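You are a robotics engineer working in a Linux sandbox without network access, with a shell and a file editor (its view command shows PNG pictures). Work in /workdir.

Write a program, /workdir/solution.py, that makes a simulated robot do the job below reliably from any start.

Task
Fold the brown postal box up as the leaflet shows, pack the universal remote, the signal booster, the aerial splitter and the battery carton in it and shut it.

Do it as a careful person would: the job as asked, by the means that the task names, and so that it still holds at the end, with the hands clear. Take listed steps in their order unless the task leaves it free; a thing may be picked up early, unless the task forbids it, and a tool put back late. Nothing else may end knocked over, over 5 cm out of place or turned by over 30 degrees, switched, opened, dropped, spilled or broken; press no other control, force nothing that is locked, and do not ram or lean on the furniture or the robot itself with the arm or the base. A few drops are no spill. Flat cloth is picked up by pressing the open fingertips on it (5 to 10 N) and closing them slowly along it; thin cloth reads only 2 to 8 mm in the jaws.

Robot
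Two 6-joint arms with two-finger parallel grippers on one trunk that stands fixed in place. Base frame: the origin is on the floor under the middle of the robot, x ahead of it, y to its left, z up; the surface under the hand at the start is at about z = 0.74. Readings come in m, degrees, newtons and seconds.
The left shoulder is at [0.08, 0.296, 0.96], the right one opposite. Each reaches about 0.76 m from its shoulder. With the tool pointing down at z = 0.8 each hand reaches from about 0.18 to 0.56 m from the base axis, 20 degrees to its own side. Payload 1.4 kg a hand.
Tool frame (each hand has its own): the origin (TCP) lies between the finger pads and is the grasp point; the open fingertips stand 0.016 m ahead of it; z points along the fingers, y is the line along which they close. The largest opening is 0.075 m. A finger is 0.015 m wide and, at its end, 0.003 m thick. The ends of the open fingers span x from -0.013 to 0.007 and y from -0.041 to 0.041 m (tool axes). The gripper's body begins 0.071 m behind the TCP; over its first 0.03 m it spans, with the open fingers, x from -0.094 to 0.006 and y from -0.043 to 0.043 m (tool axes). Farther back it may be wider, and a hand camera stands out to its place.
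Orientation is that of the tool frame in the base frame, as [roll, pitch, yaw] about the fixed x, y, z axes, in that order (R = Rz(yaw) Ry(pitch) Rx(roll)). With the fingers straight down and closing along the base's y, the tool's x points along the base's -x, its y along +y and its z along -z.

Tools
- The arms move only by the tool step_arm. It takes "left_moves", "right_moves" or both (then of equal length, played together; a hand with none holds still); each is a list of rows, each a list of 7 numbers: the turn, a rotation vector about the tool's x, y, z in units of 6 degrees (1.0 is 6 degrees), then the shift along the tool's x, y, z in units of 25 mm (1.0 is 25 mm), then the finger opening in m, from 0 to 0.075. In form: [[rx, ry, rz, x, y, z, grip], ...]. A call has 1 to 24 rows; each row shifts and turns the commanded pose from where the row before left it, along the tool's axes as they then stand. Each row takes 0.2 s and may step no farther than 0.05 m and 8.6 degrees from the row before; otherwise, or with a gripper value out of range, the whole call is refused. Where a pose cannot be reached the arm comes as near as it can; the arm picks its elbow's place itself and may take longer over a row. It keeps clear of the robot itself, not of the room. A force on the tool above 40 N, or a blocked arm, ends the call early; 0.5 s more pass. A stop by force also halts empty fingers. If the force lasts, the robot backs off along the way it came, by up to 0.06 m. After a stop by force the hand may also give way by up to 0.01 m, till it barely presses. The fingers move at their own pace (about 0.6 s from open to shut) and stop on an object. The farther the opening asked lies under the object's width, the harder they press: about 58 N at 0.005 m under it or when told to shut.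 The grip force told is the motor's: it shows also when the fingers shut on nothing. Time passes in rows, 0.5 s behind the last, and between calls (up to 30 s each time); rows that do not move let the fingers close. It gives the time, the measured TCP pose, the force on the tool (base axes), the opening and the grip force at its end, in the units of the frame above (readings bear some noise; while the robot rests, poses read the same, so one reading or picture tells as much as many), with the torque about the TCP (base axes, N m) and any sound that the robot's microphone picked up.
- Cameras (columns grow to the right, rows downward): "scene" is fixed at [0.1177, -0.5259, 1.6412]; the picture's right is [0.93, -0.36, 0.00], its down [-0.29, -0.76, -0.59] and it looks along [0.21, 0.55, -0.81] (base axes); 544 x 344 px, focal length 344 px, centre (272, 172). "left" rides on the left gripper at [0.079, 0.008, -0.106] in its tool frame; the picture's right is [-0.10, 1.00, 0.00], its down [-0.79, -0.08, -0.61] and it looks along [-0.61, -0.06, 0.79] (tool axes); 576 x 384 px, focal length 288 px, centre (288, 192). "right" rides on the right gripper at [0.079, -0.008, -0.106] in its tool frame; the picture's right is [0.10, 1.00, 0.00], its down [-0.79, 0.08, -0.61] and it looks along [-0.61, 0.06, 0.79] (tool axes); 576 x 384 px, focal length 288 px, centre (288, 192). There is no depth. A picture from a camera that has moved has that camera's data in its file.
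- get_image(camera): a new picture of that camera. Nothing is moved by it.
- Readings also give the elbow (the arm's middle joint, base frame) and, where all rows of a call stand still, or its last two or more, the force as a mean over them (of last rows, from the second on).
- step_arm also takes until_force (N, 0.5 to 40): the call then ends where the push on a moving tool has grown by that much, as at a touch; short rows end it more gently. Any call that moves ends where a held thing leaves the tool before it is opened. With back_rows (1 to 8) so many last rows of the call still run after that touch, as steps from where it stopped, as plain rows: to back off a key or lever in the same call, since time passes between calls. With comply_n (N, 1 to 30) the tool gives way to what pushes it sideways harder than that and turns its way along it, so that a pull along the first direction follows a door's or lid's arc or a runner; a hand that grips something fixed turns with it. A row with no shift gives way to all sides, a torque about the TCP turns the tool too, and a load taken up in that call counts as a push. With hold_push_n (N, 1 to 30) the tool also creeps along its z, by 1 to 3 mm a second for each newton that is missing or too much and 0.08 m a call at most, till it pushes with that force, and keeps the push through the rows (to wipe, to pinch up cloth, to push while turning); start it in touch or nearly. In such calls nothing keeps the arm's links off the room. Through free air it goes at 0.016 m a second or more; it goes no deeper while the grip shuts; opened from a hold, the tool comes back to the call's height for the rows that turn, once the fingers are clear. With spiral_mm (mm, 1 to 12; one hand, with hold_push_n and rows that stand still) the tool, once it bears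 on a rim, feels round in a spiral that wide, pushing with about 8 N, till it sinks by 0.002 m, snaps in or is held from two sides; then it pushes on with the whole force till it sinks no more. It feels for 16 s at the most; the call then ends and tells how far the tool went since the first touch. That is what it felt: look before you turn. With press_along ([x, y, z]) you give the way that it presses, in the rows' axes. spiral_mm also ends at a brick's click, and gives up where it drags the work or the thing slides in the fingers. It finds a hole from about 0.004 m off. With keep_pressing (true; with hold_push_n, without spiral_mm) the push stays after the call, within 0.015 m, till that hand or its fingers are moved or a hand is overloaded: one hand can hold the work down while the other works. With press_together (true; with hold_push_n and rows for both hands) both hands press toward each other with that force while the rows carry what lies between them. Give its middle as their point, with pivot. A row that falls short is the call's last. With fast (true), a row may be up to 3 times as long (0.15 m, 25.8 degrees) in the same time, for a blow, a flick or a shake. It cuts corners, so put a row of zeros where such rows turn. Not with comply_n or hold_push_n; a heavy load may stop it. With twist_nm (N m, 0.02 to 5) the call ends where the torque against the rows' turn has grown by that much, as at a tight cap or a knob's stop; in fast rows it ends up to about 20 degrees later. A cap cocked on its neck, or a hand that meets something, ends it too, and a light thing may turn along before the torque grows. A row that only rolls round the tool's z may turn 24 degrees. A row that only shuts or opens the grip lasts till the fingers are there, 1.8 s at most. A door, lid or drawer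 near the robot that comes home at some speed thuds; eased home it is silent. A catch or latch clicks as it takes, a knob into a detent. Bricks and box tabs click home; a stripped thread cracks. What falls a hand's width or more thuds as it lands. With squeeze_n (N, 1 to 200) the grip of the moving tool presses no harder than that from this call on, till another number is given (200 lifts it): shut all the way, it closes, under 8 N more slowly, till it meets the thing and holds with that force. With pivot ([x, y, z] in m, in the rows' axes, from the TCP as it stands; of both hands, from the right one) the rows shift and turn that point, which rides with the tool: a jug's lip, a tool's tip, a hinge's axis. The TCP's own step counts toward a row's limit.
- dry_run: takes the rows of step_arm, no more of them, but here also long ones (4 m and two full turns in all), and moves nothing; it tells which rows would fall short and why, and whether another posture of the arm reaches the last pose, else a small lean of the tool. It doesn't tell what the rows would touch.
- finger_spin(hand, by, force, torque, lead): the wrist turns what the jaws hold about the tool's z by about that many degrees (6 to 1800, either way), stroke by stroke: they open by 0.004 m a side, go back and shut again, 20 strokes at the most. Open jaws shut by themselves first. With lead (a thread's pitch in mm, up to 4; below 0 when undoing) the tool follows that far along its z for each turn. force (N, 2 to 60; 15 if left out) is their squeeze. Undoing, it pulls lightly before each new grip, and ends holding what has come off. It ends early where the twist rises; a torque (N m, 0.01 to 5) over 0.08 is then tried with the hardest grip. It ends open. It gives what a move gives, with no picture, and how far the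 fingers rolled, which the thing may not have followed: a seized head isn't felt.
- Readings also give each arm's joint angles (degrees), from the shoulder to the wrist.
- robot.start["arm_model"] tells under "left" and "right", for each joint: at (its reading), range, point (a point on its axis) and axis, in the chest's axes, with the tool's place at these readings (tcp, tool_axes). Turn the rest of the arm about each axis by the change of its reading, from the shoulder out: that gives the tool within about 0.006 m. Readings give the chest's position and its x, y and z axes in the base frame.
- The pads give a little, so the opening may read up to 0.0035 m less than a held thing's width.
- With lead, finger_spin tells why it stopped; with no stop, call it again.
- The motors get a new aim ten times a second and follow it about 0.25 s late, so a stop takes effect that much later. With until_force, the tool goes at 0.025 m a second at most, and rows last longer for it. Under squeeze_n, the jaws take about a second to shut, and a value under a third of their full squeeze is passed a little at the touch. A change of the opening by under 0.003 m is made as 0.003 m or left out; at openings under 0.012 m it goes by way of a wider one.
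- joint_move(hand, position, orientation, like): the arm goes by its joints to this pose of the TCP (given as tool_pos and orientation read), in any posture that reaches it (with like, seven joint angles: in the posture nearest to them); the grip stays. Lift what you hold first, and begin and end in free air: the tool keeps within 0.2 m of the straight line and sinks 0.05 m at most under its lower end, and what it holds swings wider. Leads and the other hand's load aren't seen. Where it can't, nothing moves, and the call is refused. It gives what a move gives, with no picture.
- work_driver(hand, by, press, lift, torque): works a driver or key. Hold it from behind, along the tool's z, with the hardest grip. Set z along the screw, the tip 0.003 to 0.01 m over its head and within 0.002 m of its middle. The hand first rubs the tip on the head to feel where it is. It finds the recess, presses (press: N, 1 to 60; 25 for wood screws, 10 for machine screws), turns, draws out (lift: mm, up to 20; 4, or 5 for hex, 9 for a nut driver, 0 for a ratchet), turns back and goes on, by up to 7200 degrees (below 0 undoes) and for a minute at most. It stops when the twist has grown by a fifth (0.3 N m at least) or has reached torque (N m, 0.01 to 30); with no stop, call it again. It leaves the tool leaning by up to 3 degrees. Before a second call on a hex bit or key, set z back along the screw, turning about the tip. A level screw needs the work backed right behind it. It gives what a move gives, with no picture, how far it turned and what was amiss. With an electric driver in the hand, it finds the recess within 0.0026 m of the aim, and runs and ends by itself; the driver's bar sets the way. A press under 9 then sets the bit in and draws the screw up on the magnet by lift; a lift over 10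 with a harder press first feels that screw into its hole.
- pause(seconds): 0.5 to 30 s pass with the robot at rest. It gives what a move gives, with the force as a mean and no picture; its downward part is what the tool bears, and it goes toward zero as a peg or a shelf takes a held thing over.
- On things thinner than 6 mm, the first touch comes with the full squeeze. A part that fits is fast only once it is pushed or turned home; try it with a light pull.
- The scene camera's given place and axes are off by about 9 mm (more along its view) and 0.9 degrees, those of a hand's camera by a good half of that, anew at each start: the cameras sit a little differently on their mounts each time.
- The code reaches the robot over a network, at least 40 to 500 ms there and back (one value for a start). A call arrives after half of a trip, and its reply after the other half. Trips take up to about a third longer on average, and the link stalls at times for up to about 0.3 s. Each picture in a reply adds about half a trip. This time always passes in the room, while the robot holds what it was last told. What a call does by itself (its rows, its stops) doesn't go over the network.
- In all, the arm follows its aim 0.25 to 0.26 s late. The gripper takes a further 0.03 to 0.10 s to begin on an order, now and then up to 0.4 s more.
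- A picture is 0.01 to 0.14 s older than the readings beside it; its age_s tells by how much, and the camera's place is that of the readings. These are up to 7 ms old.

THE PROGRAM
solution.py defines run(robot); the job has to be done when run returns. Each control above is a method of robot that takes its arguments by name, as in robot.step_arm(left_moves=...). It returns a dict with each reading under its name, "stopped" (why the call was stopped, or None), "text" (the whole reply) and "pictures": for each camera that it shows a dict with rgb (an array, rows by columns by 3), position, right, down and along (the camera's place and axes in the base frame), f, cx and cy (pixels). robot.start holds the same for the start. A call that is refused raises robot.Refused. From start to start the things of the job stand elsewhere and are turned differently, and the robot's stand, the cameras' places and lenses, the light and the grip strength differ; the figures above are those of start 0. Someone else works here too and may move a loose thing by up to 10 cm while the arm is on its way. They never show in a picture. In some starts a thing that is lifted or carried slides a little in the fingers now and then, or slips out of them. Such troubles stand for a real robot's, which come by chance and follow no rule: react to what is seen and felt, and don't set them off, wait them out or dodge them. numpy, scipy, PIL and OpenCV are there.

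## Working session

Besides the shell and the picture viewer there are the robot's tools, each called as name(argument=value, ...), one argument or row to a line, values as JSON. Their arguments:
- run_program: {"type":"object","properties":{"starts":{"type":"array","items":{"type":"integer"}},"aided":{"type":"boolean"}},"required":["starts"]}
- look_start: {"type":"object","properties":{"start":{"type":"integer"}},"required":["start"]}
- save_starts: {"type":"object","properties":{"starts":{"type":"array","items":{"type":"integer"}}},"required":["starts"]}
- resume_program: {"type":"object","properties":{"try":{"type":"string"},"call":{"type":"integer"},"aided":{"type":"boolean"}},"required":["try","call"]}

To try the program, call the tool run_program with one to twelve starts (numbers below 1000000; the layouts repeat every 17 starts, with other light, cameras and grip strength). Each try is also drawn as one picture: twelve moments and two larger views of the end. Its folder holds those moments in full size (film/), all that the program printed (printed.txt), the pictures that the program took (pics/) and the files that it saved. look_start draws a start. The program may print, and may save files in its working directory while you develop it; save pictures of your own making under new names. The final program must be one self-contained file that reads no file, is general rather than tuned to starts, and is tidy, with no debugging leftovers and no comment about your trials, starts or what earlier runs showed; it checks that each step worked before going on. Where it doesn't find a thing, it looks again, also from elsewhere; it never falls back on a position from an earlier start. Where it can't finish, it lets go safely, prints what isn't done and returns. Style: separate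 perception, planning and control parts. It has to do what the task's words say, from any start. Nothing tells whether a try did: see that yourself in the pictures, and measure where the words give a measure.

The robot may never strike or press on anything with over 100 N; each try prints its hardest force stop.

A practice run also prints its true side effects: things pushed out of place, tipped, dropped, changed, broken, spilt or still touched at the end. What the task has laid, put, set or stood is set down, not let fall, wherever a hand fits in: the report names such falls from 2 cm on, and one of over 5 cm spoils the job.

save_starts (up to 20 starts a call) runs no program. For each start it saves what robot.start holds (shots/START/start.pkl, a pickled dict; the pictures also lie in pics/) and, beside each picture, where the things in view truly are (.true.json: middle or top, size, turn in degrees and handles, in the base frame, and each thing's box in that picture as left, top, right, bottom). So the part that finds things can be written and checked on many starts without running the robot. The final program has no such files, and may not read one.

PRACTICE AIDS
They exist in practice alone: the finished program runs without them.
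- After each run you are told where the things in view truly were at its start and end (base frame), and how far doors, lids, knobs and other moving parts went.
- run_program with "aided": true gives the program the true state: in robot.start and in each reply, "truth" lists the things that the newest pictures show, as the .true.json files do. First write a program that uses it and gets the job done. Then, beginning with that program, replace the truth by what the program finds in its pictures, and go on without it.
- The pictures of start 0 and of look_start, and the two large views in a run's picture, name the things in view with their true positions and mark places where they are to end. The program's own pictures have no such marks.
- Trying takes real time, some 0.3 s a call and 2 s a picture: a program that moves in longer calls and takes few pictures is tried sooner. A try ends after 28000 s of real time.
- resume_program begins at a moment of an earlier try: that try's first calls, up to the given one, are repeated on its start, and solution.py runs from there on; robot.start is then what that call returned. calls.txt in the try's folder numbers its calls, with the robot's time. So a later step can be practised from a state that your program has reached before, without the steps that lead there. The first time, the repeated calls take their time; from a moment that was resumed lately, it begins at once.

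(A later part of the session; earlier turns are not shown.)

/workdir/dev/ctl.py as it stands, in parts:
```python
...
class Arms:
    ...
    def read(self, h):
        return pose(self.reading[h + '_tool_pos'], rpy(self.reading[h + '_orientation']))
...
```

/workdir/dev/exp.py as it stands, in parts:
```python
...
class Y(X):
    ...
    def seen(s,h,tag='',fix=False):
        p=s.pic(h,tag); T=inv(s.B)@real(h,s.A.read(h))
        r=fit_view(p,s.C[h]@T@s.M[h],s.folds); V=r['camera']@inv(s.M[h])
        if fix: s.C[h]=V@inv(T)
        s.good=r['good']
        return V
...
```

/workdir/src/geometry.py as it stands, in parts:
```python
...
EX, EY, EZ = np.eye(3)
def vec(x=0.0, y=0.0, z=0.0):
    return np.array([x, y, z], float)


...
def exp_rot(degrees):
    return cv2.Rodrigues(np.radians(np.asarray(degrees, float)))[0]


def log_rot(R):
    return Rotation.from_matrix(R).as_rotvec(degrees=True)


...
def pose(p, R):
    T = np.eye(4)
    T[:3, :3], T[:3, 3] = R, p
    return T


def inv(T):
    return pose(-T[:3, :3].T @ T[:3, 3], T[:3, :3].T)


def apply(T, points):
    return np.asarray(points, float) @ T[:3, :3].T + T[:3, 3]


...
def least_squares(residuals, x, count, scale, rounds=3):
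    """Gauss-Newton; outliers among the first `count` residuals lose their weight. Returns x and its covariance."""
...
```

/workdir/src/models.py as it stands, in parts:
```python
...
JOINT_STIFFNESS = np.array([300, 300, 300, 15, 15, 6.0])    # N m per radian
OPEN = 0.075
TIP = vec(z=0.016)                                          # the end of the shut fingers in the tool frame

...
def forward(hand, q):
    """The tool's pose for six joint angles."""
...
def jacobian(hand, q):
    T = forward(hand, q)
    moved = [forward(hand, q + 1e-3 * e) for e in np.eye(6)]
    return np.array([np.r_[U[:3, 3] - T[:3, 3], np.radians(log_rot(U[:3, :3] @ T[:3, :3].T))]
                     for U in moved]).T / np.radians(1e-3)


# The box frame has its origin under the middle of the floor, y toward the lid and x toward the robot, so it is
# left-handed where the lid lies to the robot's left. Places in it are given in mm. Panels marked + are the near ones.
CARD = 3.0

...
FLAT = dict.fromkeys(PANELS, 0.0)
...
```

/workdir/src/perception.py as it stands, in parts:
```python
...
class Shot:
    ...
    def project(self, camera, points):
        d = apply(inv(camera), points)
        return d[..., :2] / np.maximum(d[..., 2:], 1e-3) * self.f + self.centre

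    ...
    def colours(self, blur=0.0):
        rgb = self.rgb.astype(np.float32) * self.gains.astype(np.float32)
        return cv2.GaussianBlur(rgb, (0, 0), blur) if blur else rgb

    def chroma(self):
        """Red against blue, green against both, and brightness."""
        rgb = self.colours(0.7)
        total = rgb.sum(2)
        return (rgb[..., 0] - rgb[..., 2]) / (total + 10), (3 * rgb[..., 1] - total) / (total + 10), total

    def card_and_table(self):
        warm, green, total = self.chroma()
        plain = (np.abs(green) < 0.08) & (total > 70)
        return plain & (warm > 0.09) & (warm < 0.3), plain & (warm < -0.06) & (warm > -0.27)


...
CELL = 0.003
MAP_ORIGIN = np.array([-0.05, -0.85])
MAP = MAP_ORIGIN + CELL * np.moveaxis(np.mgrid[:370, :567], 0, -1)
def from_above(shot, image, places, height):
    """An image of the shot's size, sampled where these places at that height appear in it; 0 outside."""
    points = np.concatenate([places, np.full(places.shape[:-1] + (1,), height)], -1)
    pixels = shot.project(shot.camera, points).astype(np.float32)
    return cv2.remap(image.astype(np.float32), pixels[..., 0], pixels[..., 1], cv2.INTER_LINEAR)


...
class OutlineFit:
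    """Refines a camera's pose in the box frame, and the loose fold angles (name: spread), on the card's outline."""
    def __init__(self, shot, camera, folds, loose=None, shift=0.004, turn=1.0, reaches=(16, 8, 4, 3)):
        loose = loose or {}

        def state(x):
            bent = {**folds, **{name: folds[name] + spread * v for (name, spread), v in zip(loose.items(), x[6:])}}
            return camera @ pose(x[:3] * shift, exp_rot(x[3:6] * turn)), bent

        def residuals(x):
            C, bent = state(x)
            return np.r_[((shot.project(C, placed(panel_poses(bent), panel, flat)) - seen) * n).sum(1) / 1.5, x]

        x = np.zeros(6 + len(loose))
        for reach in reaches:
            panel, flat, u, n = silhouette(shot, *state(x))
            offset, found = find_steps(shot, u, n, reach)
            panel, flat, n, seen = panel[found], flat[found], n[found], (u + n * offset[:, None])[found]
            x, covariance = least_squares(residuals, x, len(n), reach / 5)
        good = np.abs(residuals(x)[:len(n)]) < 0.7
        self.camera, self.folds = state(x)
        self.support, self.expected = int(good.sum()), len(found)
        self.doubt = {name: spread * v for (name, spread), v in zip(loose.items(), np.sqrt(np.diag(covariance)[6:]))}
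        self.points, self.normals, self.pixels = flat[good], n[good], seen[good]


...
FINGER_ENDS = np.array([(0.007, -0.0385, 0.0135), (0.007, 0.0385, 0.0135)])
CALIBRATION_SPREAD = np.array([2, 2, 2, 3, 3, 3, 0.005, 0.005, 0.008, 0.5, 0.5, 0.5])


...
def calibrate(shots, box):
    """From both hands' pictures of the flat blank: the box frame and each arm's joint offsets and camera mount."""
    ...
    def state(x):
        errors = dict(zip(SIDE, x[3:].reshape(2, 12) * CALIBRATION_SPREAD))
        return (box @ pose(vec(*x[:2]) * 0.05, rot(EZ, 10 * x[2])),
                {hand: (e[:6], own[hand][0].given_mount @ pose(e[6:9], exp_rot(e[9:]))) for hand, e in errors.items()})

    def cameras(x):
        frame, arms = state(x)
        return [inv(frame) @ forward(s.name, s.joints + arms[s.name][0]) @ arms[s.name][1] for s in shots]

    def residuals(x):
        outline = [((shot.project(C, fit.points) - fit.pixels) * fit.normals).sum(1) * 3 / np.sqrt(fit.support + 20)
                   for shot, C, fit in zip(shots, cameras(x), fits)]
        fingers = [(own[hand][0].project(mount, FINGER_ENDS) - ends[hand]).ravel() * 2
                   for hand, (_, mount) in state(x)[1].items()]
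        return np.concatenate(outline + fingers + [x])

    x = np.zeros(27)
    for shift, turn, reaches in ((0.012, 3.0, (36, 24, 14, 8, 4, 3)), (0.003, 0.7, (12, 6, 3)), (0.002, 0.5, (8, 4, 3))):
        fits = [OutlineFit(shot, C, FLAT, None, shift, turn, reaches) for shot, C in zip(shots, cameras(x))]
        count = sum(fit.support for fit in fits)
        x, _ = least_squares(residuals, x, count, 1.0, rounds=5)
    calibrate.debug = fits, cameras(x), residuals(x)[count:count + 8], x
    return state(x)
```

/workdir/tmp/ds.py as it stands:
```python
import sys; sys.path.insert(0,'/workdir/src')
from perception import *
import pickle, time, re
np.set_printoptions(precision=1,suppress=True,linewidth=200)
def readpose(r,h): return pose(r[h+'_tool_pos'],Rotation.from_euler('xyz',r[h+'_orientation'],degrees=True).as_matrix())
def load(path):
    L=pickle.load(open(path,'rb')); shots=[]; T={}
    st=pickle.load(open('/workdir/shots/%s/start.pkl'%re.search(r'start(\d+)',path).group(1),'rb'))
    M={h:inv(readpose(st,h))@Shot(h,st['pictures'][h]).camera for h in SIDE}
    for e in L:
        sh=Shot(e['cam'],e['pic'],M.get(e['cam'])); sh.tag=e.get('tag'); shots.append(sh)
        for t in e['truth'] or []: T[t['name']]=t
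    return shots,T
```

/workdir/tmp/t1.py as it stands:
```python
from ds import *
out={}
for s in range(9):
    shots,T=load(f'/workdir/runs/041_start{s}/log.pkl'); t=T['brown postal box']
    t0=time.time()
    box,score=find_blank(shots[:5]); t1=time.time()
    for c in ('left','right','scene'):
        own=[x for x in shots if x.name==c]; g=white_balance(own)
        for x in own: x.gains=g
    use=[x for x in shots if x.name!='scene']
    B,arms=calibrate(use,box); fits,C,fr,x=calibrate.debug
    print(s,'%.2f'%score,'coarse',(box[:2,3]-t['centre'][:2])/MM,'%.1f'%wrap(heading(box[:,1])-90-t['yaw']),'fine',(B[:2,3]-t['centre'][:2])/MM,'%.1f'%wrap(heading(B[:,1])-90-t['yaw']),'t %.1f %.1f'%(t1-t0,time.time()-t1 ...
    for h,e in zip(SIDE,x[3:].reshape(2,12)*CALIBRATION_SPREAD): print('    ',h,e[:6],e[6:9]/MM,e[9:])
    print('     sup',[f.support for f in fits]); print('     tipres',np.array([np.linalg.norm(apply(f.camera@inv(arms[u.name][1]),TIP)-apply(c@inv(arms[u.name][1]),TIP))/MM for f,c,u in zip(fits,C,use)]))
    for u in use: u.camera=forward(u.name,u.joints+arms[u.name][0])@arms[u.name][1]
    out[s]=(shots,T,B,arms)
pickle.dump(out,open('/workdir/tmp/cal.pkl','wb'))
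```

```bash
cd /workdir/tmp && cat > t3.py <<'E'
from ds import *
from scipy.optimize import least_squares as ls
from scipy.sparse import lil_matrix
np.set_printoptions(precision=2)
D=pickle.load(open('cal.pkl','rb')); OBS=pickle.load(open('obs.pkl','rb'))
def info(o):
    q,M,C,P,N,U,f,c=o
    def r(y):
        d=apply(inv(C@pose(y[:3]*MM,exp_rot(y[3:]))),P); return ((d[:,:2]/d[:,2:]*f+c-U)*N).sum(1)
    J=np.stack([(r(1e-3*e)-r(0*e))/1e-3 for e in np.eye(6)],1)
    cov=np.linalg.inv(J.T@J/0.6**2+1e-6*np.eye(6))+np.diag([.4,.4,.4,.15,.15,.15])**2
    return np.linalg.cholesky(np.linalg.inv(cov)).T
def feats(h,q):
    T=forward(h,q); J=jacobian(h,q)
    tq=lambda p:J.T@np.r_[-EZ,np.cross(T[:3,:3]@p,-EZ)]
    a=tq(vec(-.03,0,-.11))
    return a,UPPER_ARM*np.sin(np.radians(q[1])),FOREARM*np.sin(np.radians(q[1]+q[2]-FOREARM_BEND)),tq(vec(0,0,-.11))-a
W={k:[info(o) for o in v[0]] for k,v in OBS.items()}
Fe={k:[feats(k[1],o[0]) for o in v[0]] for k,v in OBS.items()}
NG=16
def sag(g,f):
    a,e,w,b=f
    return np.array([0,g[0]*a[1]+g[1]*e+g[2]*w,g[3]*a[2]+g[4]*w,g[5]*a[3]+g[6]*b[3],g[7]*a[4]+g[8]*b[4],g[9]*a[5]+g[10]*b[5]])
def res(x,mask,detail=False):
    g=x[:NG]*mask; r=[x[:NG]*1e-2]; det=[]
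    for s in D:
        y=x[NG+27*s:NG+27*s+27]; box=D[s][2]; B=box@pose(vec(*y[:2]*0.05,g[14]*MM),rot(EZ,10*y[2]))
        r.append(y)
        for h,e in zip(SIDE,y[3:].reshape(2,12)*CALIBRATION_SPREAD):
            obs,ends=OBS[s,h]; M=obs[0][1]@pose(e[6:9],exp_rot(e[9:]))
            for o,w,f in zip(obs,W[s,h],Fe[s,h]):
                C=inv(B)@forward(h,o[0]+e[:6]+sag(g,f))@M; E=inv(o[2])@C
                r.append(w@np.r_[E[:3,3]/MM,np.degrees(cv2.Rodrigues(E[:3,:3])[0].ravel())])
                if detail: det.append((apply(C@inv(M),TIP)-apply(o[2]@inv(M),TIP))/MM)
            d=apply(inv(M),FINGER_ENDS+np.array([[g[11],-g[12],g[13]],[g[11],g[12],g[13]]])*MM)
            r.append((d[:,:2]/d[:,2:]*o[6]+o[7]-ends).ravel()*2)
    return np.array(det) if detail else np.concatenate(r)
x0=np.zeros(NG+27*9); n=len(res(x0,np.ones(NG)))
S=lil_matrix((n,len(x0))); S[:,:NG]=1; i=NG
for s in D:
    k=27+sum(6*len(OBS[s,h][0])+4 for h in SIDE); S[i:i+k,NG+27*s:NG+27*s+27]=1; i+=k
for name,idx in (('none',[]),('fing',[11,12,13]),('table',[14]),('grav',range(11)),('grav+fing',range(14)),('all',range(15))):
    m=np.zeros(NG); m[list(idx)]=1
    r=ls(res,x0,args=(m,),jac_sparsity=S,max_nfev=12,x_scale='jac'); d=res(r.x,m,True)
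    Y=r.x[NG:].reshape(9,27); e=Y[:,3:].reshape(18,12)*CALIBRATION_SPREAD*[1,1,1,1,1,1,1e3,1e3,1e3,1,1,1]
    print(name,'cost %.0f'%r.cost,'tip rms',np.sqrt((d**2).mean(0)),'g',r.x[:NG]*m); print('   mean',e.mean(0),'\n   std',e.std(0))
    err=np.array([[*((D[s][2]@pose(vec(*Y[s,:2]*0.05),np.eye(3)))[:2,3]-D[s][1]['brown postal box']['centre'][:2])/MM] for s in D]); print('   box err',err.mean(0),err.std(0))
E
time python3 t3.py
```

```text
none cost 1495 tip rms [0.95 0.98 0.82] g [-0.  0.  0.  0.  0.  0.  0.  0.  0.  0.  0.  0.  0.  0.  0.  0.]
   mean [-0.09  0.23  0.16 -0.29  0.63  0.24  0.32 -0.68 -1.49 -0.19 -0.01 -0.05] 
   std [1.22 0.33 0.46 2.07 1.25 2.08 3.4  2.62 6.51 0.3  0.3  0.32]
   box err [ 1.12 -6.2 ] [8.36 4.08]
fing cost 1364 tip rms [0.9  0.93 0.85] g [ 0.    0.    0.    0.    0.    0.    0.    0.    0.    0.    0.    3.96 -1.68 -7.66  0.    0.  ]
   mean [-0.11  0.34  0.2  -0.42  0.66  0.14  0.3  -0.09 -2.23 -0.21 -0.01 -0.06] 
   std [1.22 0.37 0.46 2.07 1.25 2.07 3.27 2.53 6.31 0.3  0.3  0.29]
   box err [ 1.24 -6.34] [8.33 3.98]
table cost 1490 tip rms [0.95 0.98 0.83] g [ 0.    0.    0.    0.    0.    0.    0.    0.    0.    0.    0.    0.    0.    0.   -0.55  0.  ]
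   mean [-0.1   0.27  0.21 -0.38  0.63  0.24  0.32 -0.72 -1.39 -0.19 -0.01 -0.05] 
   std [1.22 0.33 0.45 2.07 1.25 2.08 3.4  2.62 6.51 0.3  0.31 0.32]
   box err [ 1.19 -6.21] [8.35 4.08]
grav cost 990 tip rms [0.82 0.89 0.8 ] g [ 0.48  1.7   0.96  3.27 -3.65  5.52 -9.86  7.13 -4.79 14.46 16.76  0.    0.    0.    0.    0.  ]
   mean [ 0.02 -0.54  0.21 -0.1   0.68  0.28  0.37 -1.22 -0.26 -0.31 -0.03 -0.06] 
   std [1.22 0.33 0.46 2.08 1.25 2.1  3.37 2.61 6.46 0.3  0.32 0.29]
   box err [ 0.39 -6.22] [8.23 4.  ]
grav+fing cost 970 tip rms [0.81 0.86 0.79] g [ 1.37  0.88 -1.07  2.54 -2.02  5.08  0.16  6.67  6.98  5.73 12.79  2.44 -0.55 -2.69  0.    0.  ]
   mean [ 0.01 -0.3   0.11 -0.22  0.68  0.27  0.36 -0.99 -1.39  0.   -0.03 -0.06] 
   std [1.22 0.34 0.46 2.08 1.25 2.08 3.32 2.58 6.4  0.3  0.33 0.28]
   box err [ 0.31 -6.26] [8.24 3.96]
all cost 970 tip rms [0.81 0.86 0.79] g [ 1.4   0.85 -0.99  2.48 -2.06  5.13  0.21  6.64  7.   -0.21 15.5   2.44 -0.55 -2.72  0.07  0.  ]
   mean [ 0.01 -0.33  0.13 -0.21  0.68  0.27  0.36 -0.97 -1.41  0.   -0.03 -0.06] 
   std [1.22 0.34 0.46 2.08 1.25 2.08 3.32 2.58 6.4  0.3  0.33 0.28]
   box err [ 0.3  -6.25] [8.24 3.96]
real	1m7.770s
user	1m7.578s
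sys	0m0.100s
```

```bash
cd /workdir && python3 - <<'E'
p='src/perception.py'; s=open(p).read()
s=s.replace('''        self.points, self.normals, self.pixels = flat[good], n[good], seen[good]
''','''        self.covariance = covariance[:6, :6] * np.outer(*[np.repeat([shift, turn], 3)] * 2)
''')
i=s.index('    def cameras(x):'); 
s=s[:i]+'''    def cameras(x):
        frame, arms = state(x)
        return [inv(frame) @ forward(shot.name, q + arms[shot.name][0]) @ arms[shot.name][1]
                for shot, q in zip(shots, joints)]

    def residuals(x):
        misses = [inv(fit.camera) @ camera for fit, camera in zip(fits, cameras(x))]
        views = [weight @ np.r_[miss[:3, 3], log_rot(miss[:3, :3])] for weight, miss in zip(weights, misses)]
        fingers = [(own[hand][0].project(mount, FINGER_ENDS) - ends[hand]).ravel() * 3
                   for hand, (_, mount) in state(x)[1].items()]
        return np.concatenate(views + fingers + [x])

    joints = [shot.joints + sag(shot.name, shot.joints) for shot in shots]
    x = np.zeros(27)
    for shift, turn, reaches in ((0.012, 3.0, (36, 24, 14, 8, 4, 3)), (0.006, 1.5, (14, 8, 4, 3))):
        fits = [OutlineFit(shot, camera, FLAT, None, shift, turn, reaches) for shot, camera in zip(shots, cameras(x))]
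        weights = [np.linalg.cholesky(np.linalg.inv(fit.covariance + ARM_PLAY)).T for fit in fits]
        x, _ = least_squares(residuals, x, 6 * len(shots), 2.5, rounds=5)
    calibrate.debug = fits, cameras(x), residuals(x)[6*len(shots):6*len(shots) + 8], x
    return state(x)
'''
s=s.replace('''CALIBRATION_SPREAD = np.array([2, 2, 2, 3, 3, 3, 0.005, 0.005, 0.008, 0.5, 0.5, 0.5])
''','''CALIBRATION_SPREAD = np.array([1, 1, 1, 2.5, 2.5, 2.5, 0.005, 0.005, 0.008, 0.5, 0.5, 0.5])
ARM_PLAY = np.diag(np.repeat([0.0006, 0.2], 3) ** 2)
''')
open(p,'w').write(s)
p='src/models.py'; s=open(p).read()
s=s.replace('''

# The box frame has''','''

def sag(hand, q):
    """By how many degrees the hand's weight bends each joint beyond its reading."""
    return JOINT_GIVE * (jacobian(hand, q).T @ np.r_[-EZ, np.cross(forward(hand, q)[:3, :3] @ HAND_MASS_CENTRE, -EZ)])


# The box frame has''')
s=s.replace('''OPEN = 0.075
''','''JOINT_GIVE = np.array([0, 1.2, 2.0, 5.0, 7.0, 8.0])         # degrees per m of the hand's lever
HAND_MASS_CENTRE = vec(-0.025, 0, -0.11)
OPEN = 0.075
''')
open(p,'w').write(s)
E
sed -i 's/u.camera=forward(u.name,u.joints+arms/u.camera=forward(u.name,u.joints+sag(u.name,u.joints)+arms/; s/print(.     sup.,\[f.support for f in fits\]); //' tmp/t1.py; cd tmp && python3 t1.py
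```

```text
0 1.10 coarse [ 4. -2.] 3.0 fine [-0.5 -1.2] -0.1 t 0.7 5.0 fing [ 0.7  0.1 -0.6  0.2  0.4  0.1 -0.3  0.1]
     left [ 0.4  0.1 -0.7 -0.1  0.5 -2.5] [-0.1 -0.3 -6.8] [-0.1 -0.1 -0.1]
     right [ 0.2  0.1 -1.1  0.8  0.5 -3.7] [ 2.3 -1.8 12.3] [-0.4  0.2  0.1]
     tipres [1.8 1.5 1.2 0.9 1.8 1.7 0.7 0.6 2.1 2.  0.5 1.4 1.1 0.8 0.7 1.  0.4 0.6 1.8 0.7 2.5 1. ]
1 1.00 coarse [-9. -4.] -3.0 fine [  2.1 -13.6] -2.2 t 0.8 5.5 fing [ 1.5  0.1 -1.6  0.2  0.7 -0.1 -0.7  0.1]
     left [ 1.8 -0.4 -0.3 -2.3  0.3  2.2] [ -3.4  -5.8 -10.1] [-0.4  0.  -0.5]
     right [-1.2 -0.2 -0.3  2.3  2.8  0.6] [-1.9  0.1  1. ] [-0.1 -0.2  0.4]
     tipres [0.6 1.2 1.  1.1 3.9 2.1 0.7 1.1 0.8 1.7 1.  0.7 1.  0.6 0.3 0.9 1.7 0.6 1.2 1.2 2.3 1.9]
2 1.09 coarse [14. 22.] 1.0 fine [-9.6 -8.2] -0.6 t 0.9 5.4 fing [ 0.4  0.1 -0.5  0.2  0.2  0.2 -0.4 -0. ]
     left [ 1.7 -0.2 -0.1  0.3  2.   0.5] [-4.1  0.2 12.7] [-0.6  0.1 -0.2]
     right [-0.6 -0.6  0.3  2.8  1.9  2.9] [  1.2  -2.4 -11. ] [ 0.1  0.1 -0.2]
     tipres [3.3 1.3 1.3 1.1 2.6 1.1 0.8 2.  1.5 1.2 1.1 0.9 2.1 1.  0.9 1.5 2.5 1.3 1.4 0.8]
3 0.98 coarse [11.  8.] 2.0 fine [-14.5  -0.5] -0.7 t 0.8 5.5 fing [ 1.   0.1 -0.7 -0.   0.8  0.6 -0.8 -0.4]
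     left [ 0.8 -0.6  0.6  1.7  2.5  2.5] [5.3 2.6 1.5] [-0.7  0.5  0.1]
     right [-1.1 -0.5  0.4  3.5 -1.   1. ] [ 1.   5.4 -9. ] [-0.2  0.2 -0.5]
     tipres [2.6 1.  0.8 0.5 1.9 1.1 2.3 0.9 0.5 1.5 1.4 1.8 0.4 1.3 1.4 1.9 0.6 1.4 1.  2.2 1.  1.3]
4 1.17 coarse [-2. -3.] 0.0 fine [-2.1 -5.8] -0.9 t 0.8 5.3 fing [ 1.1  0.2 -0.5  0.1  0.7  0.3 -1.  -0.2]
     left [ 0.8 -0.6 -0.  -0.4  0.7  0.1] [ 3.1 -0.2  2.5] [-0.2 -0.   0.4]
     right [-1.3 -0.4 -0.2  1.7 -0.4  1.9] [-0.1  2.4  3. ] [ 0.1  0.5 -0.3]
     tipres [1.4 0.7 0.9 0.9 2.9 1.1 1.3 0.9 1.3 2.8 1.7 1.3 0.6 0.6 0.7 1.2 1.  1.1 0.8 1.7 0.8 1.1]
5 1.07 coarse [1. 0.] 0.0 fine [ 9.6 -8.8] -2.1 t 0.8 4.8 fing [ 1.3 -0.3 -1.4  0.5  0.7  0.1 -0.4 -0.2]
     left [ 1.7 -0.6 -0.5 -3.   1.6 -0.1] [-1.4  1.1  2.8] [0.2 0.2 0.2]
     right [-2.7  0.2 -0.6  1.2 -2.1  0.4] [ 4.6 -2.9  1.4] [ 0.4 -0.   0.2]
     tipres [3.  1.7 2.1 0.4 3.2 1.6 1.2 2.3 1.6 0.6 0.9 0.8 1.2 1.1 1.5 0.5 0.6 2.4 1.4 1.2]
6 1.06 coarse [ -7. -14.] 3.0 fine [12.1 -9.6] -0.9 t 0.8 5.5 fing [ 0.7  0.6  0.1 -0.5  0.5 -0.5 -1.1  0.3]
     left [ 1.1 -0.6 -0.8 -3.4  0.2 -1.1] [ 7.3 -1.9 -0.5] [-0.3 -0.  -0.4]
     right [-1.  -0.6 -0.3 -1.   0.5 -4.7] [ 2.  -1.8  2. ] [-0.5 -0.1 -0.2]
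     tipres [1.1 1.6 1.2 0.5 1.4 0.8 1.5 2.2 0.8 2.  2.  1.4 1.7 1.9 2.3 0.3 1.8 2.2 1.8 0.9 1.3 1.2]
7 1.18 coarse [-1. -5.] 1.0 fine [ 2.2 -1.7] -0.4 t 0.8 5.0 fing [ 0.7 -0.2 -0.7  0.6  0.7  0.3 -0.4 -0.6]
     left [ 0.3 -0.5 -0.3 -0.8  1.3  1.7] [-3.8 -1.  -4. ] [-0.2 -0.8  0.1]
     right [-0.8 -0.6  0.  -0.6 -0.9 -1.1] [-1.7 -5.6 -3.1] [-0.4  0.3 -0. ]
     tipres [1.3 0.8 0.4 1.3 2.8 1.1 1.1 1.4 1.5 1.6 0.8 0.9 2.3 1.2 0.6 0.4 0.6 2.2 0.9 1. ]
8 1.15 coarse [-18.  13.] 2.0 fine [ 9.2 -5.1] -1.1 t 0.8 4.9 fing [ 1.  -0.4 -1.4  0.4  1.1  0.3 -0.7 -0.7]
     left [ 0.5 -0.9  0.3 -3.7  0.3 -0.2] [-1.8 -2.4 -1.8] [-0.2  0.1 -0.1]
     right [-1.  -1.   0.1 -1.4  0.   2.7] [-4.5 -1.5  2.9] [ 0.2 -0.3 -0.3]
     tipres [1.7 1.7 2.1 1.7 1.6 1.4 1.1 1.6 1.  1.9 0.9 0.9 2.1 1.6 1.1 0.7 2.  2.7 0.9 1.8]
```

```bash
cd /workdir/tmp && cat > t4.py <<'E'
from ds import *
D=pickle.load(open('cal.pkl','rb'))
rows=[]
for n in ('universal remote','signal booster','aerial splitter','battery carton'):
    row=[]
    for s,(shots,T,B,arms) in D.items():
        t=T[n]; tb=T['brown postal box']; G=B@inv(pose([*tb['centre'][:2],0.74],rot(EZ,tb['yaw'])))
        I=G@pose(t['centre'],rot(EZ,t['yaw'])); best=None
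        for u in shots:
            if u.name=='scene': continue
            p=u.project(u.camera,I[:3,3]); d=I[:3,3]-u.camera[:3,3]
            if 40<p[0]<536 and 30<p[1]<175 or (abs(p[0]-288)<25 and 30<p[1]<260):
                sc=np.linalg.norm(d)**2/abs(d[2])
                if best is None or sc<best[0]: best=sc,u
        if best is None: row.append(np.zeros((300,200,3),np.uint8)); continue
        u=best[1]; g=np.moveaxis(np.mgrid[-150:150,-100:100],0,-1)[...,::-1]*0.0006
        P=apply(I,np.dstack([g,0*g[...,0]]))[...,:2]
        im=from_above(u,u.colours(),P,t['foot_top_z'][1]).clip(0,255).astype(np.uint8)
        a,b=(np.array(t['size'][:2])/2/0.0006).astype(int); cv2.rectangle(im,(100-a,150-b),(100+a,150+b),(0,255,0),1)
        row.append(im)
    rows.append(np.hstack(row))
cv2.imwrite('m.png',np.vstack(rows)[...,::-1])
E
python3 t4.py
```

```text
(no output)
```

View /workdir/tmp/m.png

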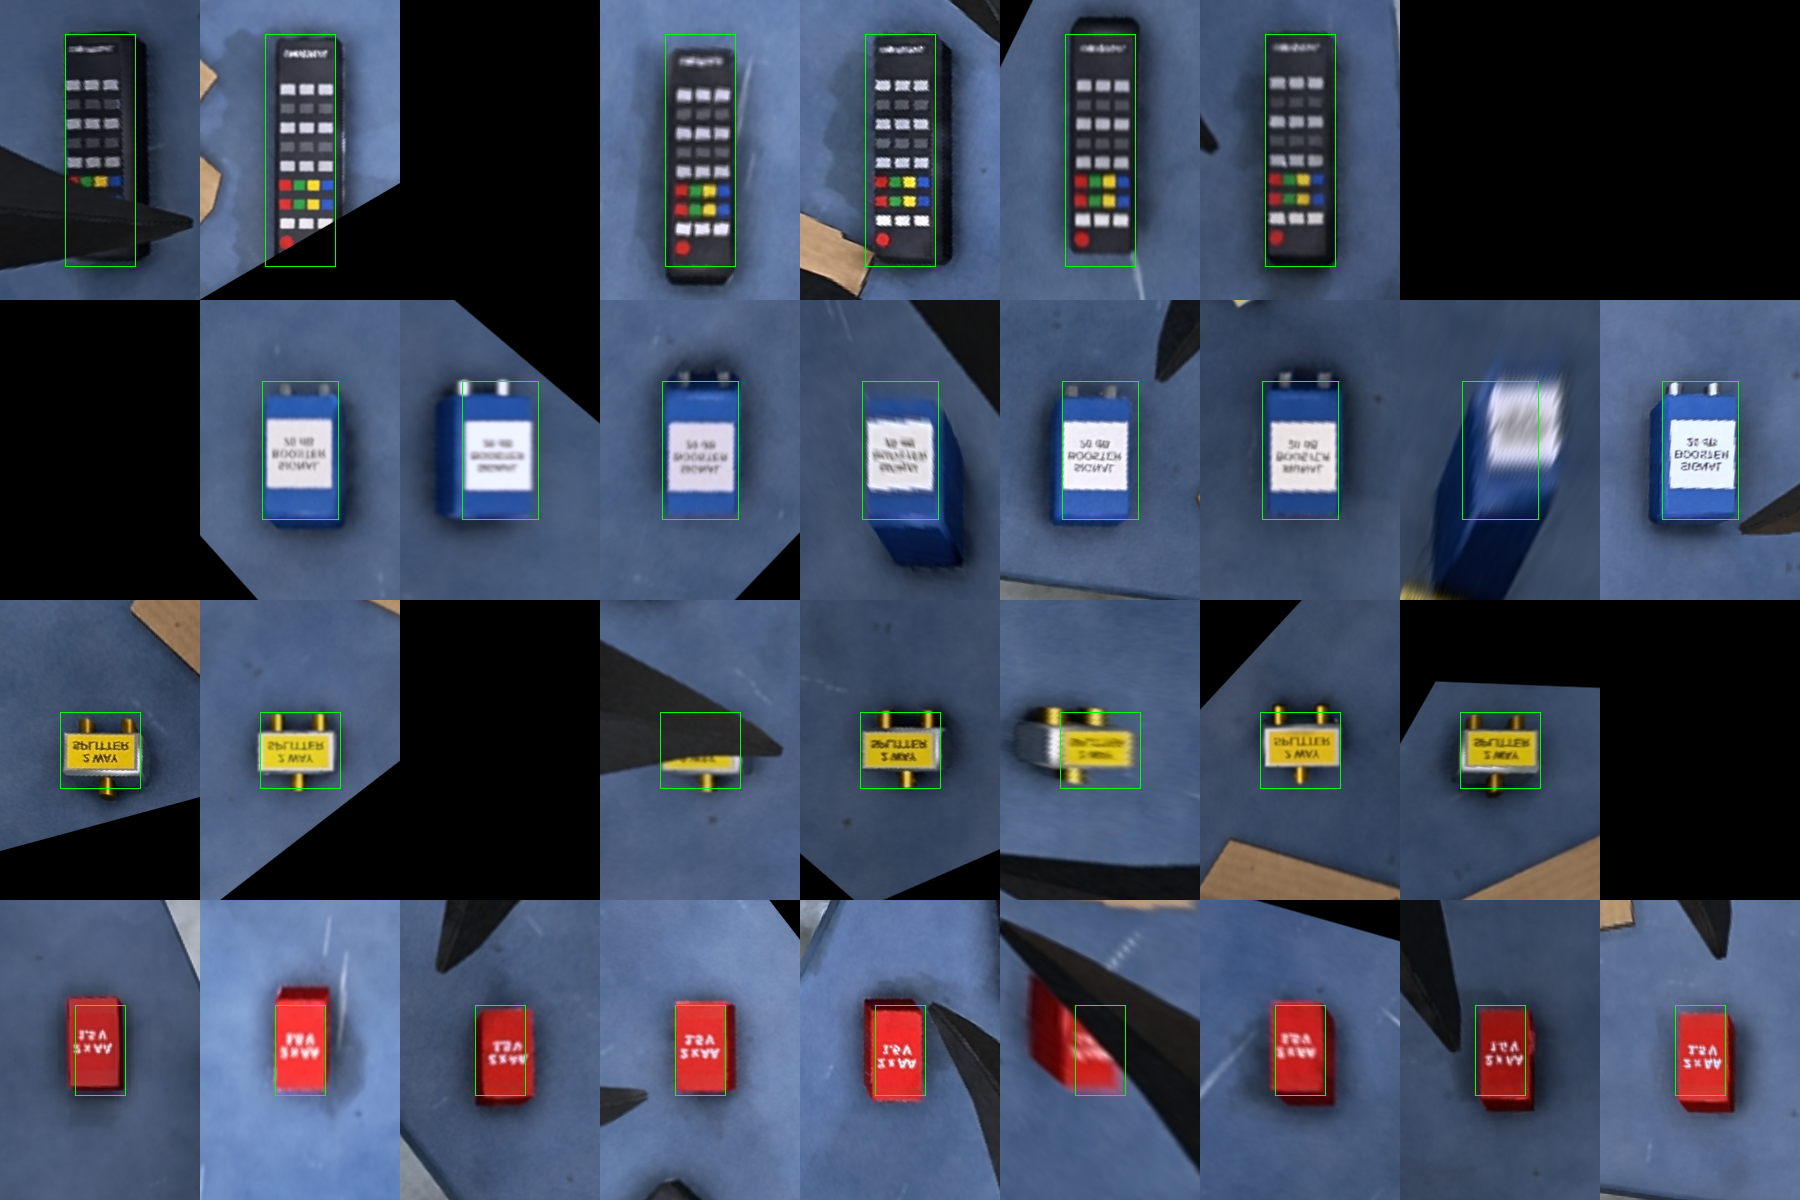

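```bash
cd /workdir/tmp && cat > t5.py <<'E'
from ds import *
D=pickle.load(open('cal.pkl','rb'))
ims=[]
for s,(shots,T,B,arms) in D.items():
    acc=0
    for u in shots:
        if u.tag not in('wide','far'): continue
        c,t=u.card_and_table(); w,g,tot=u.chroma()
        white=(np.abs(w-0.03)<0.06)&(np.abs(g)<0.06)&(tot>1.15*np.median(tot[t|c]))
        acc=acc+from_above(u,np.dstack([c,white,t]),MAP,TABLE)
    im=(np.clip(acc,0,2)*127).astype(np.uint8)
    for x in np.arange(0,1.01,.1): im[int((x-MAP_ORIGIN[0])/CELL),::4]=255
    for y in np.arange(-.8,.81,.1): im[::4,int((y-MAP_ORIGIN[1])/CELL)]=255
    ims.append(im[::-1,::-1])
cv2.imwrite('m.png',np.vstack([np.hstack(ims[i:i+3]) for i in (0,3,6)])[...,::-1])
E
python3 t5.py
```

```text
(no output)
```

View /workdir/tmp/m.png

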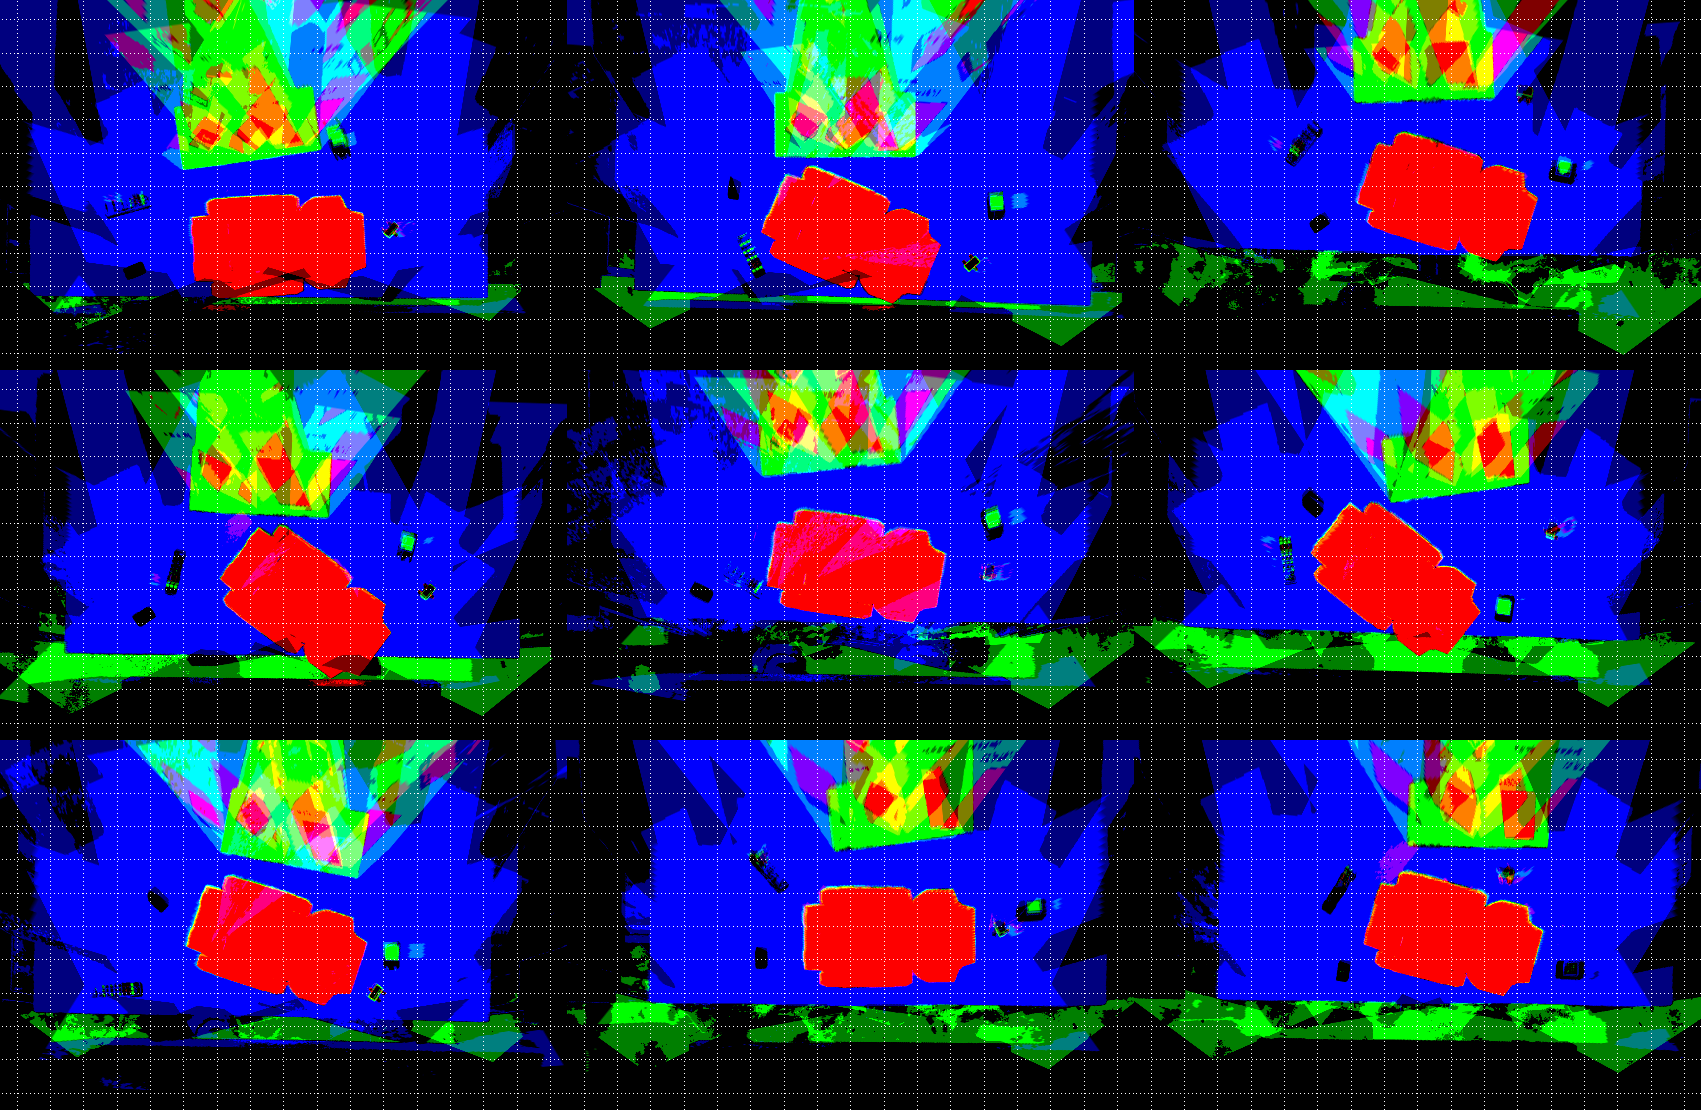

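```bash
cd /workdir
grep -v "^\[" runs/031_start0/steps.txt | awk '$1=="r"' | cut -c1-150 | head -40; for r in 023 025 027 031 036; do ls runs/${r}_start0/*.pkl; done
```

```text
     r cmd [359.   30.2 771.2] read-cmd [-2.8 -2.1 -5.4] [-0.5  0.   0.5] F [ 3.6  1.7 -0.8] w0.0 lift-0.8 q [ 35.  45. 103.  13.  64.  43.]
     r cmd [358.8  30.1 858.4] read-cmd [ 1.9  2.8 -5.1] [ 0.3 -1.3  0.3] F [ 0.1  0.8 -2.2] w0.0 lift-0.8 q [35. 34. 98. 26. 64. 44.]
     r cmd [ 298.8 -326.2  929.2] read-cmd [3.3 3.3 1.6] [-0.2 -1.  -1.3] F [3.4 0.3 0.4] w0.0 lift-0.8 q [ -6.   3. 112.  63.  89.  -0.]
     r cmd [ 298.8 -326.2  929.2] read-cmd [0.7 2.2 2.2] [-0.3 -0.4 -0.6] F [ 3.2 -0.6 -0.3] w0.0 lift-0.8 q [ -6.   3. 112.  64.  90.  -1.]
     r cmd [ 269.5 -176.2  828.6] read-cmd [-4.5 -2.4  0.5] [-0.8  0.6 -1.3] F [-0.7  0.6  2.4] w74.8 lift-0.8 q [ 39.   8. 133.  37.  92. -45.]
     r cmd [ 269.4 -176.3  770.6] read-cmd [-2.2 -1.   0.1] [-0.6  0.4 -0.5] F [-0.1  0.5  1. ] w74.8 lift-0.8 q [ 39.  18. 137.  22.  92. -46.]
     r cmd [ 270.5 -175.7  762.8] read-cmd [-2.7 -2.1 -0.9] [-0.5  0.4 -0.4] F [-1.6 -1.5  1. ] w74.8 lift1.2 q [ 39.  20. 137.  20.  92. -46.]
     r cmd [ 241.9 -170.3  745.6] read-cmd [18.2 -9.8  7.5] [-4.2 -5.3  0.9] F [ 7.6  0.5 29.1] w74.4 lift0.7 q [ 40.  22. 139.  18.  92. -46.]
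     r cmd [ 311.4 -155.6  747.9] read-cmd [-29.9 -22.7  21. ] [-7.7  6.2 -3.4] F [-1.3  1.5 26.3] w60.8 lift0.7 q [ 30.  38. 110.  53.  79. -59.]
     r cmd [ 263.3 -175.7  785. ] read-cmd [-3.1 -1.7 -1.7] [-0.7  1.   0.4] F [ 2.5  2.  -1. ] w74.8 lift0.7 q [ 39.  17. 135.  29.  90. -47.]
     r cmd [ 259.4 -189.4  784.2] read-cmd [-5.8 -7.3 -1.4] [-2.6  0.9 -1. ] F [ 2.5  2.4 -1.1] w74.8 lift0.6 q [ 32.   3. 152.  12.  83. -52.]
     r cmd [ 259.4 -189.4  784.2] read-cmd [-2.2 -2.8 -0.8] [-1.4  0.2 -0.4] F [ 2.1  1.9 -0.9] w74.8 lift0.6 q [ 32.   3. 152.  11.  83. -53.]
     r cmd [ 259.4 -189.4  784.2] read-cmd [-2.2 -2.8 -0.9] [-1.4  0.2 -0.4] F [ 1.9  0.9 -2.3] w74.8 lift0.6 q [ 32.   3. 152.  11.  83. -53.]
     r cmd [ 259.4 -189.4  784.2] read-cmd [-2.3 -2.8 -0.9] [-1.4  0.2 -0.4] F [ 0.8  1.1 -1.3] w74.8 lift0.6 q [ 32.   3. 152.  11.  83. -53.]
     r cmd [ 261.4 -189.4  773.3] read-cmd [-1.9 -3.2 -0.4] [-1.3 -0.  -0.4] F [-0.5  0.2  1.7] w74.8 lift0.6 q [ 32.   6. 153.   7.  83. -53.]
     r cmd [ 350.8 -191.   771.6] read-cmd [-13.8  -2.1  -1.8] [-0.4  2.8 -0.9] F [-3.4  1.2  6. ] w75.2 lift0.8 q [ 23.  19. 137.  12.  80. -62.]
     r cmd [ 350.8 -191.   771.6] read-cmd [-13.7  -2.1  -1.8] [-0.4  2.8 -0.9] F [-3.1  1.2  5.6] w75.2 lift0.8 q [ 23.  19. 137.  12.  80. -62.]
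     r cmd [ 295.6 -189.9  788.8] read-cmd [-2.  -1.4 -1.7] [-0.9  0.6  0.5] F [ 2.8  0.2 -1.3] w74.8 lift0.8 q [ 27.   8. 145.  14.  81. -58.]
     r cmd [ 293.8 -191.2  846.3] read-cmd [ 5.1  3.  -1.4] [ 0.4 -1.6  0.3] F [ 0.2 -0.3 -1.6] w74.8 lift2.4 q [ 27.  -2. 139.  28.  81. -58.]
     r cmd [ 293.8 -191.2  846.3] read-cmd [-1.4 -0.4 -2.3] [-0.3 -0.1  0.3] F [ 0.9 -0.3 -2.1] w74.8 lift2.4 q [ 27.  -2. 139.  30.  81. -58.]
     r cmd [ 293.8 -191.2  846.3] read-cmd [-1.3 -0.3 -2.2] [-0.3 -0.1  0.3] F [ 0.6 -0.4 -1.3] w74.8 lift2.4 q [ 27.  -2. 139.  30.  81. -58.]
     r cmd [ 293.8 -191.2  846.3] read-cmd [-1.2 -0.3 -2.1] [-0.3 -0.2  0.2] F [ 0.5 -0.6 -2. ] w74.8 lift2.4 q [ 27.  -2. 139.  30.  81. -58.]
     r cmd [ 479.3 -174.4  827.9] read-cmd [4.4 4.1 0.3] [ 0.6 -1.9 -0.7] F [-2.4 -0.5  1.1] w74.8 lift2.4 q [ 22.  48.  71.  60.  90. -63.]
     r cmd [ 479.3 -174.4  769.2] read-cmd [-1.4 -0.5  1.4] [-0.4 -0.1 -0.4] F [-0.6  0.1  0.8] w74.8 lift2.4 q [ 22.  53.  75.  53.  90. -64.]
     r cmd [ 478.2 -178.   764.4] read-cmd [-1.1 -1.   1.7] [-0.6 -0.2 -0.2] F [-0.3  0.2  1.8] w74.8 lift1.3 q [ 21.  54.  76.  53.  90. -64.]
     r cmd [ 493.8 -163.4  733.2] read-cmd [-17.2 -15.8  19.6] [-5.4  3.1 -0.8] F [-7.3  1.9 31. ] w74.0 lift1.7 q [ 21.  56.  74.  52.  90. -64.]
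     r cmd [ 421.3 -177.6  739.8] read-cmd [37.3 -1.9 23.4] [-3.5 -9.4  2.4] F [ 0.8  0.9 26.2] w62.0 lift1.7 q [ 26.  36. 115.   7. 101. -61.]
     r cmd [ 485.4 -177.9  785.8] read-cmd [ 1.8 -0.8  0.8] [-1.1 -1.2 -0.2] F [-5.2 -1.9  1.3] w74.8 lift1.7 q [ 22.  51.  77.  51.  92. -64.]
     r cmd [ 487.5 -191.4  785.6] read-cmd [ 2.3 -4.5  1.9] [-2.3 -1.3 -1. ] F [-5.6 -0.5  0.5] w74.8 lift2.1 q [ 14.  52.  72.  58.  76. -71.]
     r cmd [ 487.5 -191.4  785.6] read-cmd [ 0.  -2.6  1.9] [-1.5 -0.7 -0.7] F [-5.4 -0.7  0.8] w74.8 lift2.1 q [ 14.  52.  72.  58.  75. -72.]
     r cmd [ 487.5 -191.4  785.6] read-cmd [ 0.  -2.5  1.9] [-1.5 -0.7 -0.7] F [-4.1 -1.2  1.3] w74.8 lift2.1 q [ 14.  52.  72.  58.  75. -72.]
     r cmd [ 487.5 -191.4  785.6] read-cmd [ 0.1 -2.5  1.8] [-1.5 -0.7 -0.6] F [-5.5 -1.   0.3] w74.8 lift2.1 q [ 14.  52.  72.  58.  75. -72.]
     r cmd [ 485.1 -191.4  775.7] read-cmd [-1.7 -3.5  2.2] [-1.4 -0.1 -0.6] F [-1.3 -0.1  1.8] w74.8 lift2.1 q [ 14.  53.  73.  57.  75. -72.]
     r cmd [ 382.6 -197.3  767.3] read-cmd [13.6 -0.5  1.9] [-0.4 -3.6  1.3] F [ 4.   0.  10.7] w74.8 lift1.9 q [ 16.  39. 103.  43.  74. -70.]
     r cmd [ 382.6 -197.3  767.3] read-cmd [13.6 -0.5  1.9] [-0.4 -3.6  1.3] F [ 3.7  0.1 10.8] w74.8 lift1.9 q [ 16.  39. 103.  43.  74. -70.]
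     r cmd [ 451.4 -193.4  789.7] read-cmd [-0.7 -1.5  0.8] [-1.  -0.4 -0.3] F [-4.4 -0.4  1.1] w74.8 lift1.9 q [ 14.  44.  86.  52.  74. -71.]
     r cmd [ 450.7 -194.9  846.9] read-cmd [ 1.4  1.5 -3.8] [-0.1 -0.8  0.2] F [-0.3  0.2 -1.9] w74.8 lift4.6 q [ 15.  39.  82.  61.  75. -71.]
     r cmd [ 450.7 -194.9  846.9] read-cmd [-2.4  0.4 -3. ] [-0.3  0.   0.2] F [ 0.2  0.1 -1.4] w74.8 lift4.6 q [ 15.  39.  82.  62.  75. -71.]
     r cmd [ 450.7 -194.9  846.9] read-cmd [-2.4  0.4 -2.9] [-0.3  0.   0.2] F [ 0.2  0.6 -1.6] w74.8 lift4.6 q [ 15.  39.  82.  62.  75. -71.]
     r cmd [ 450.7 -194.9  846.9] read-cmd [-2.3  0.5 -2.8] [-0.3  0.   0.2] F [ 1.5 -0.2 -1.8] w74.8 lift4.6 q [ 15.  39.  82.  62.  75. -71.]
runs/023_start0/log.pkl
runs/025_start0/log.pkl
runs/027_start0/log.pkl
runs/031_start0/log.pkl
runs/036_start0/log.pkl
runs/036_start0/states.pkl
```

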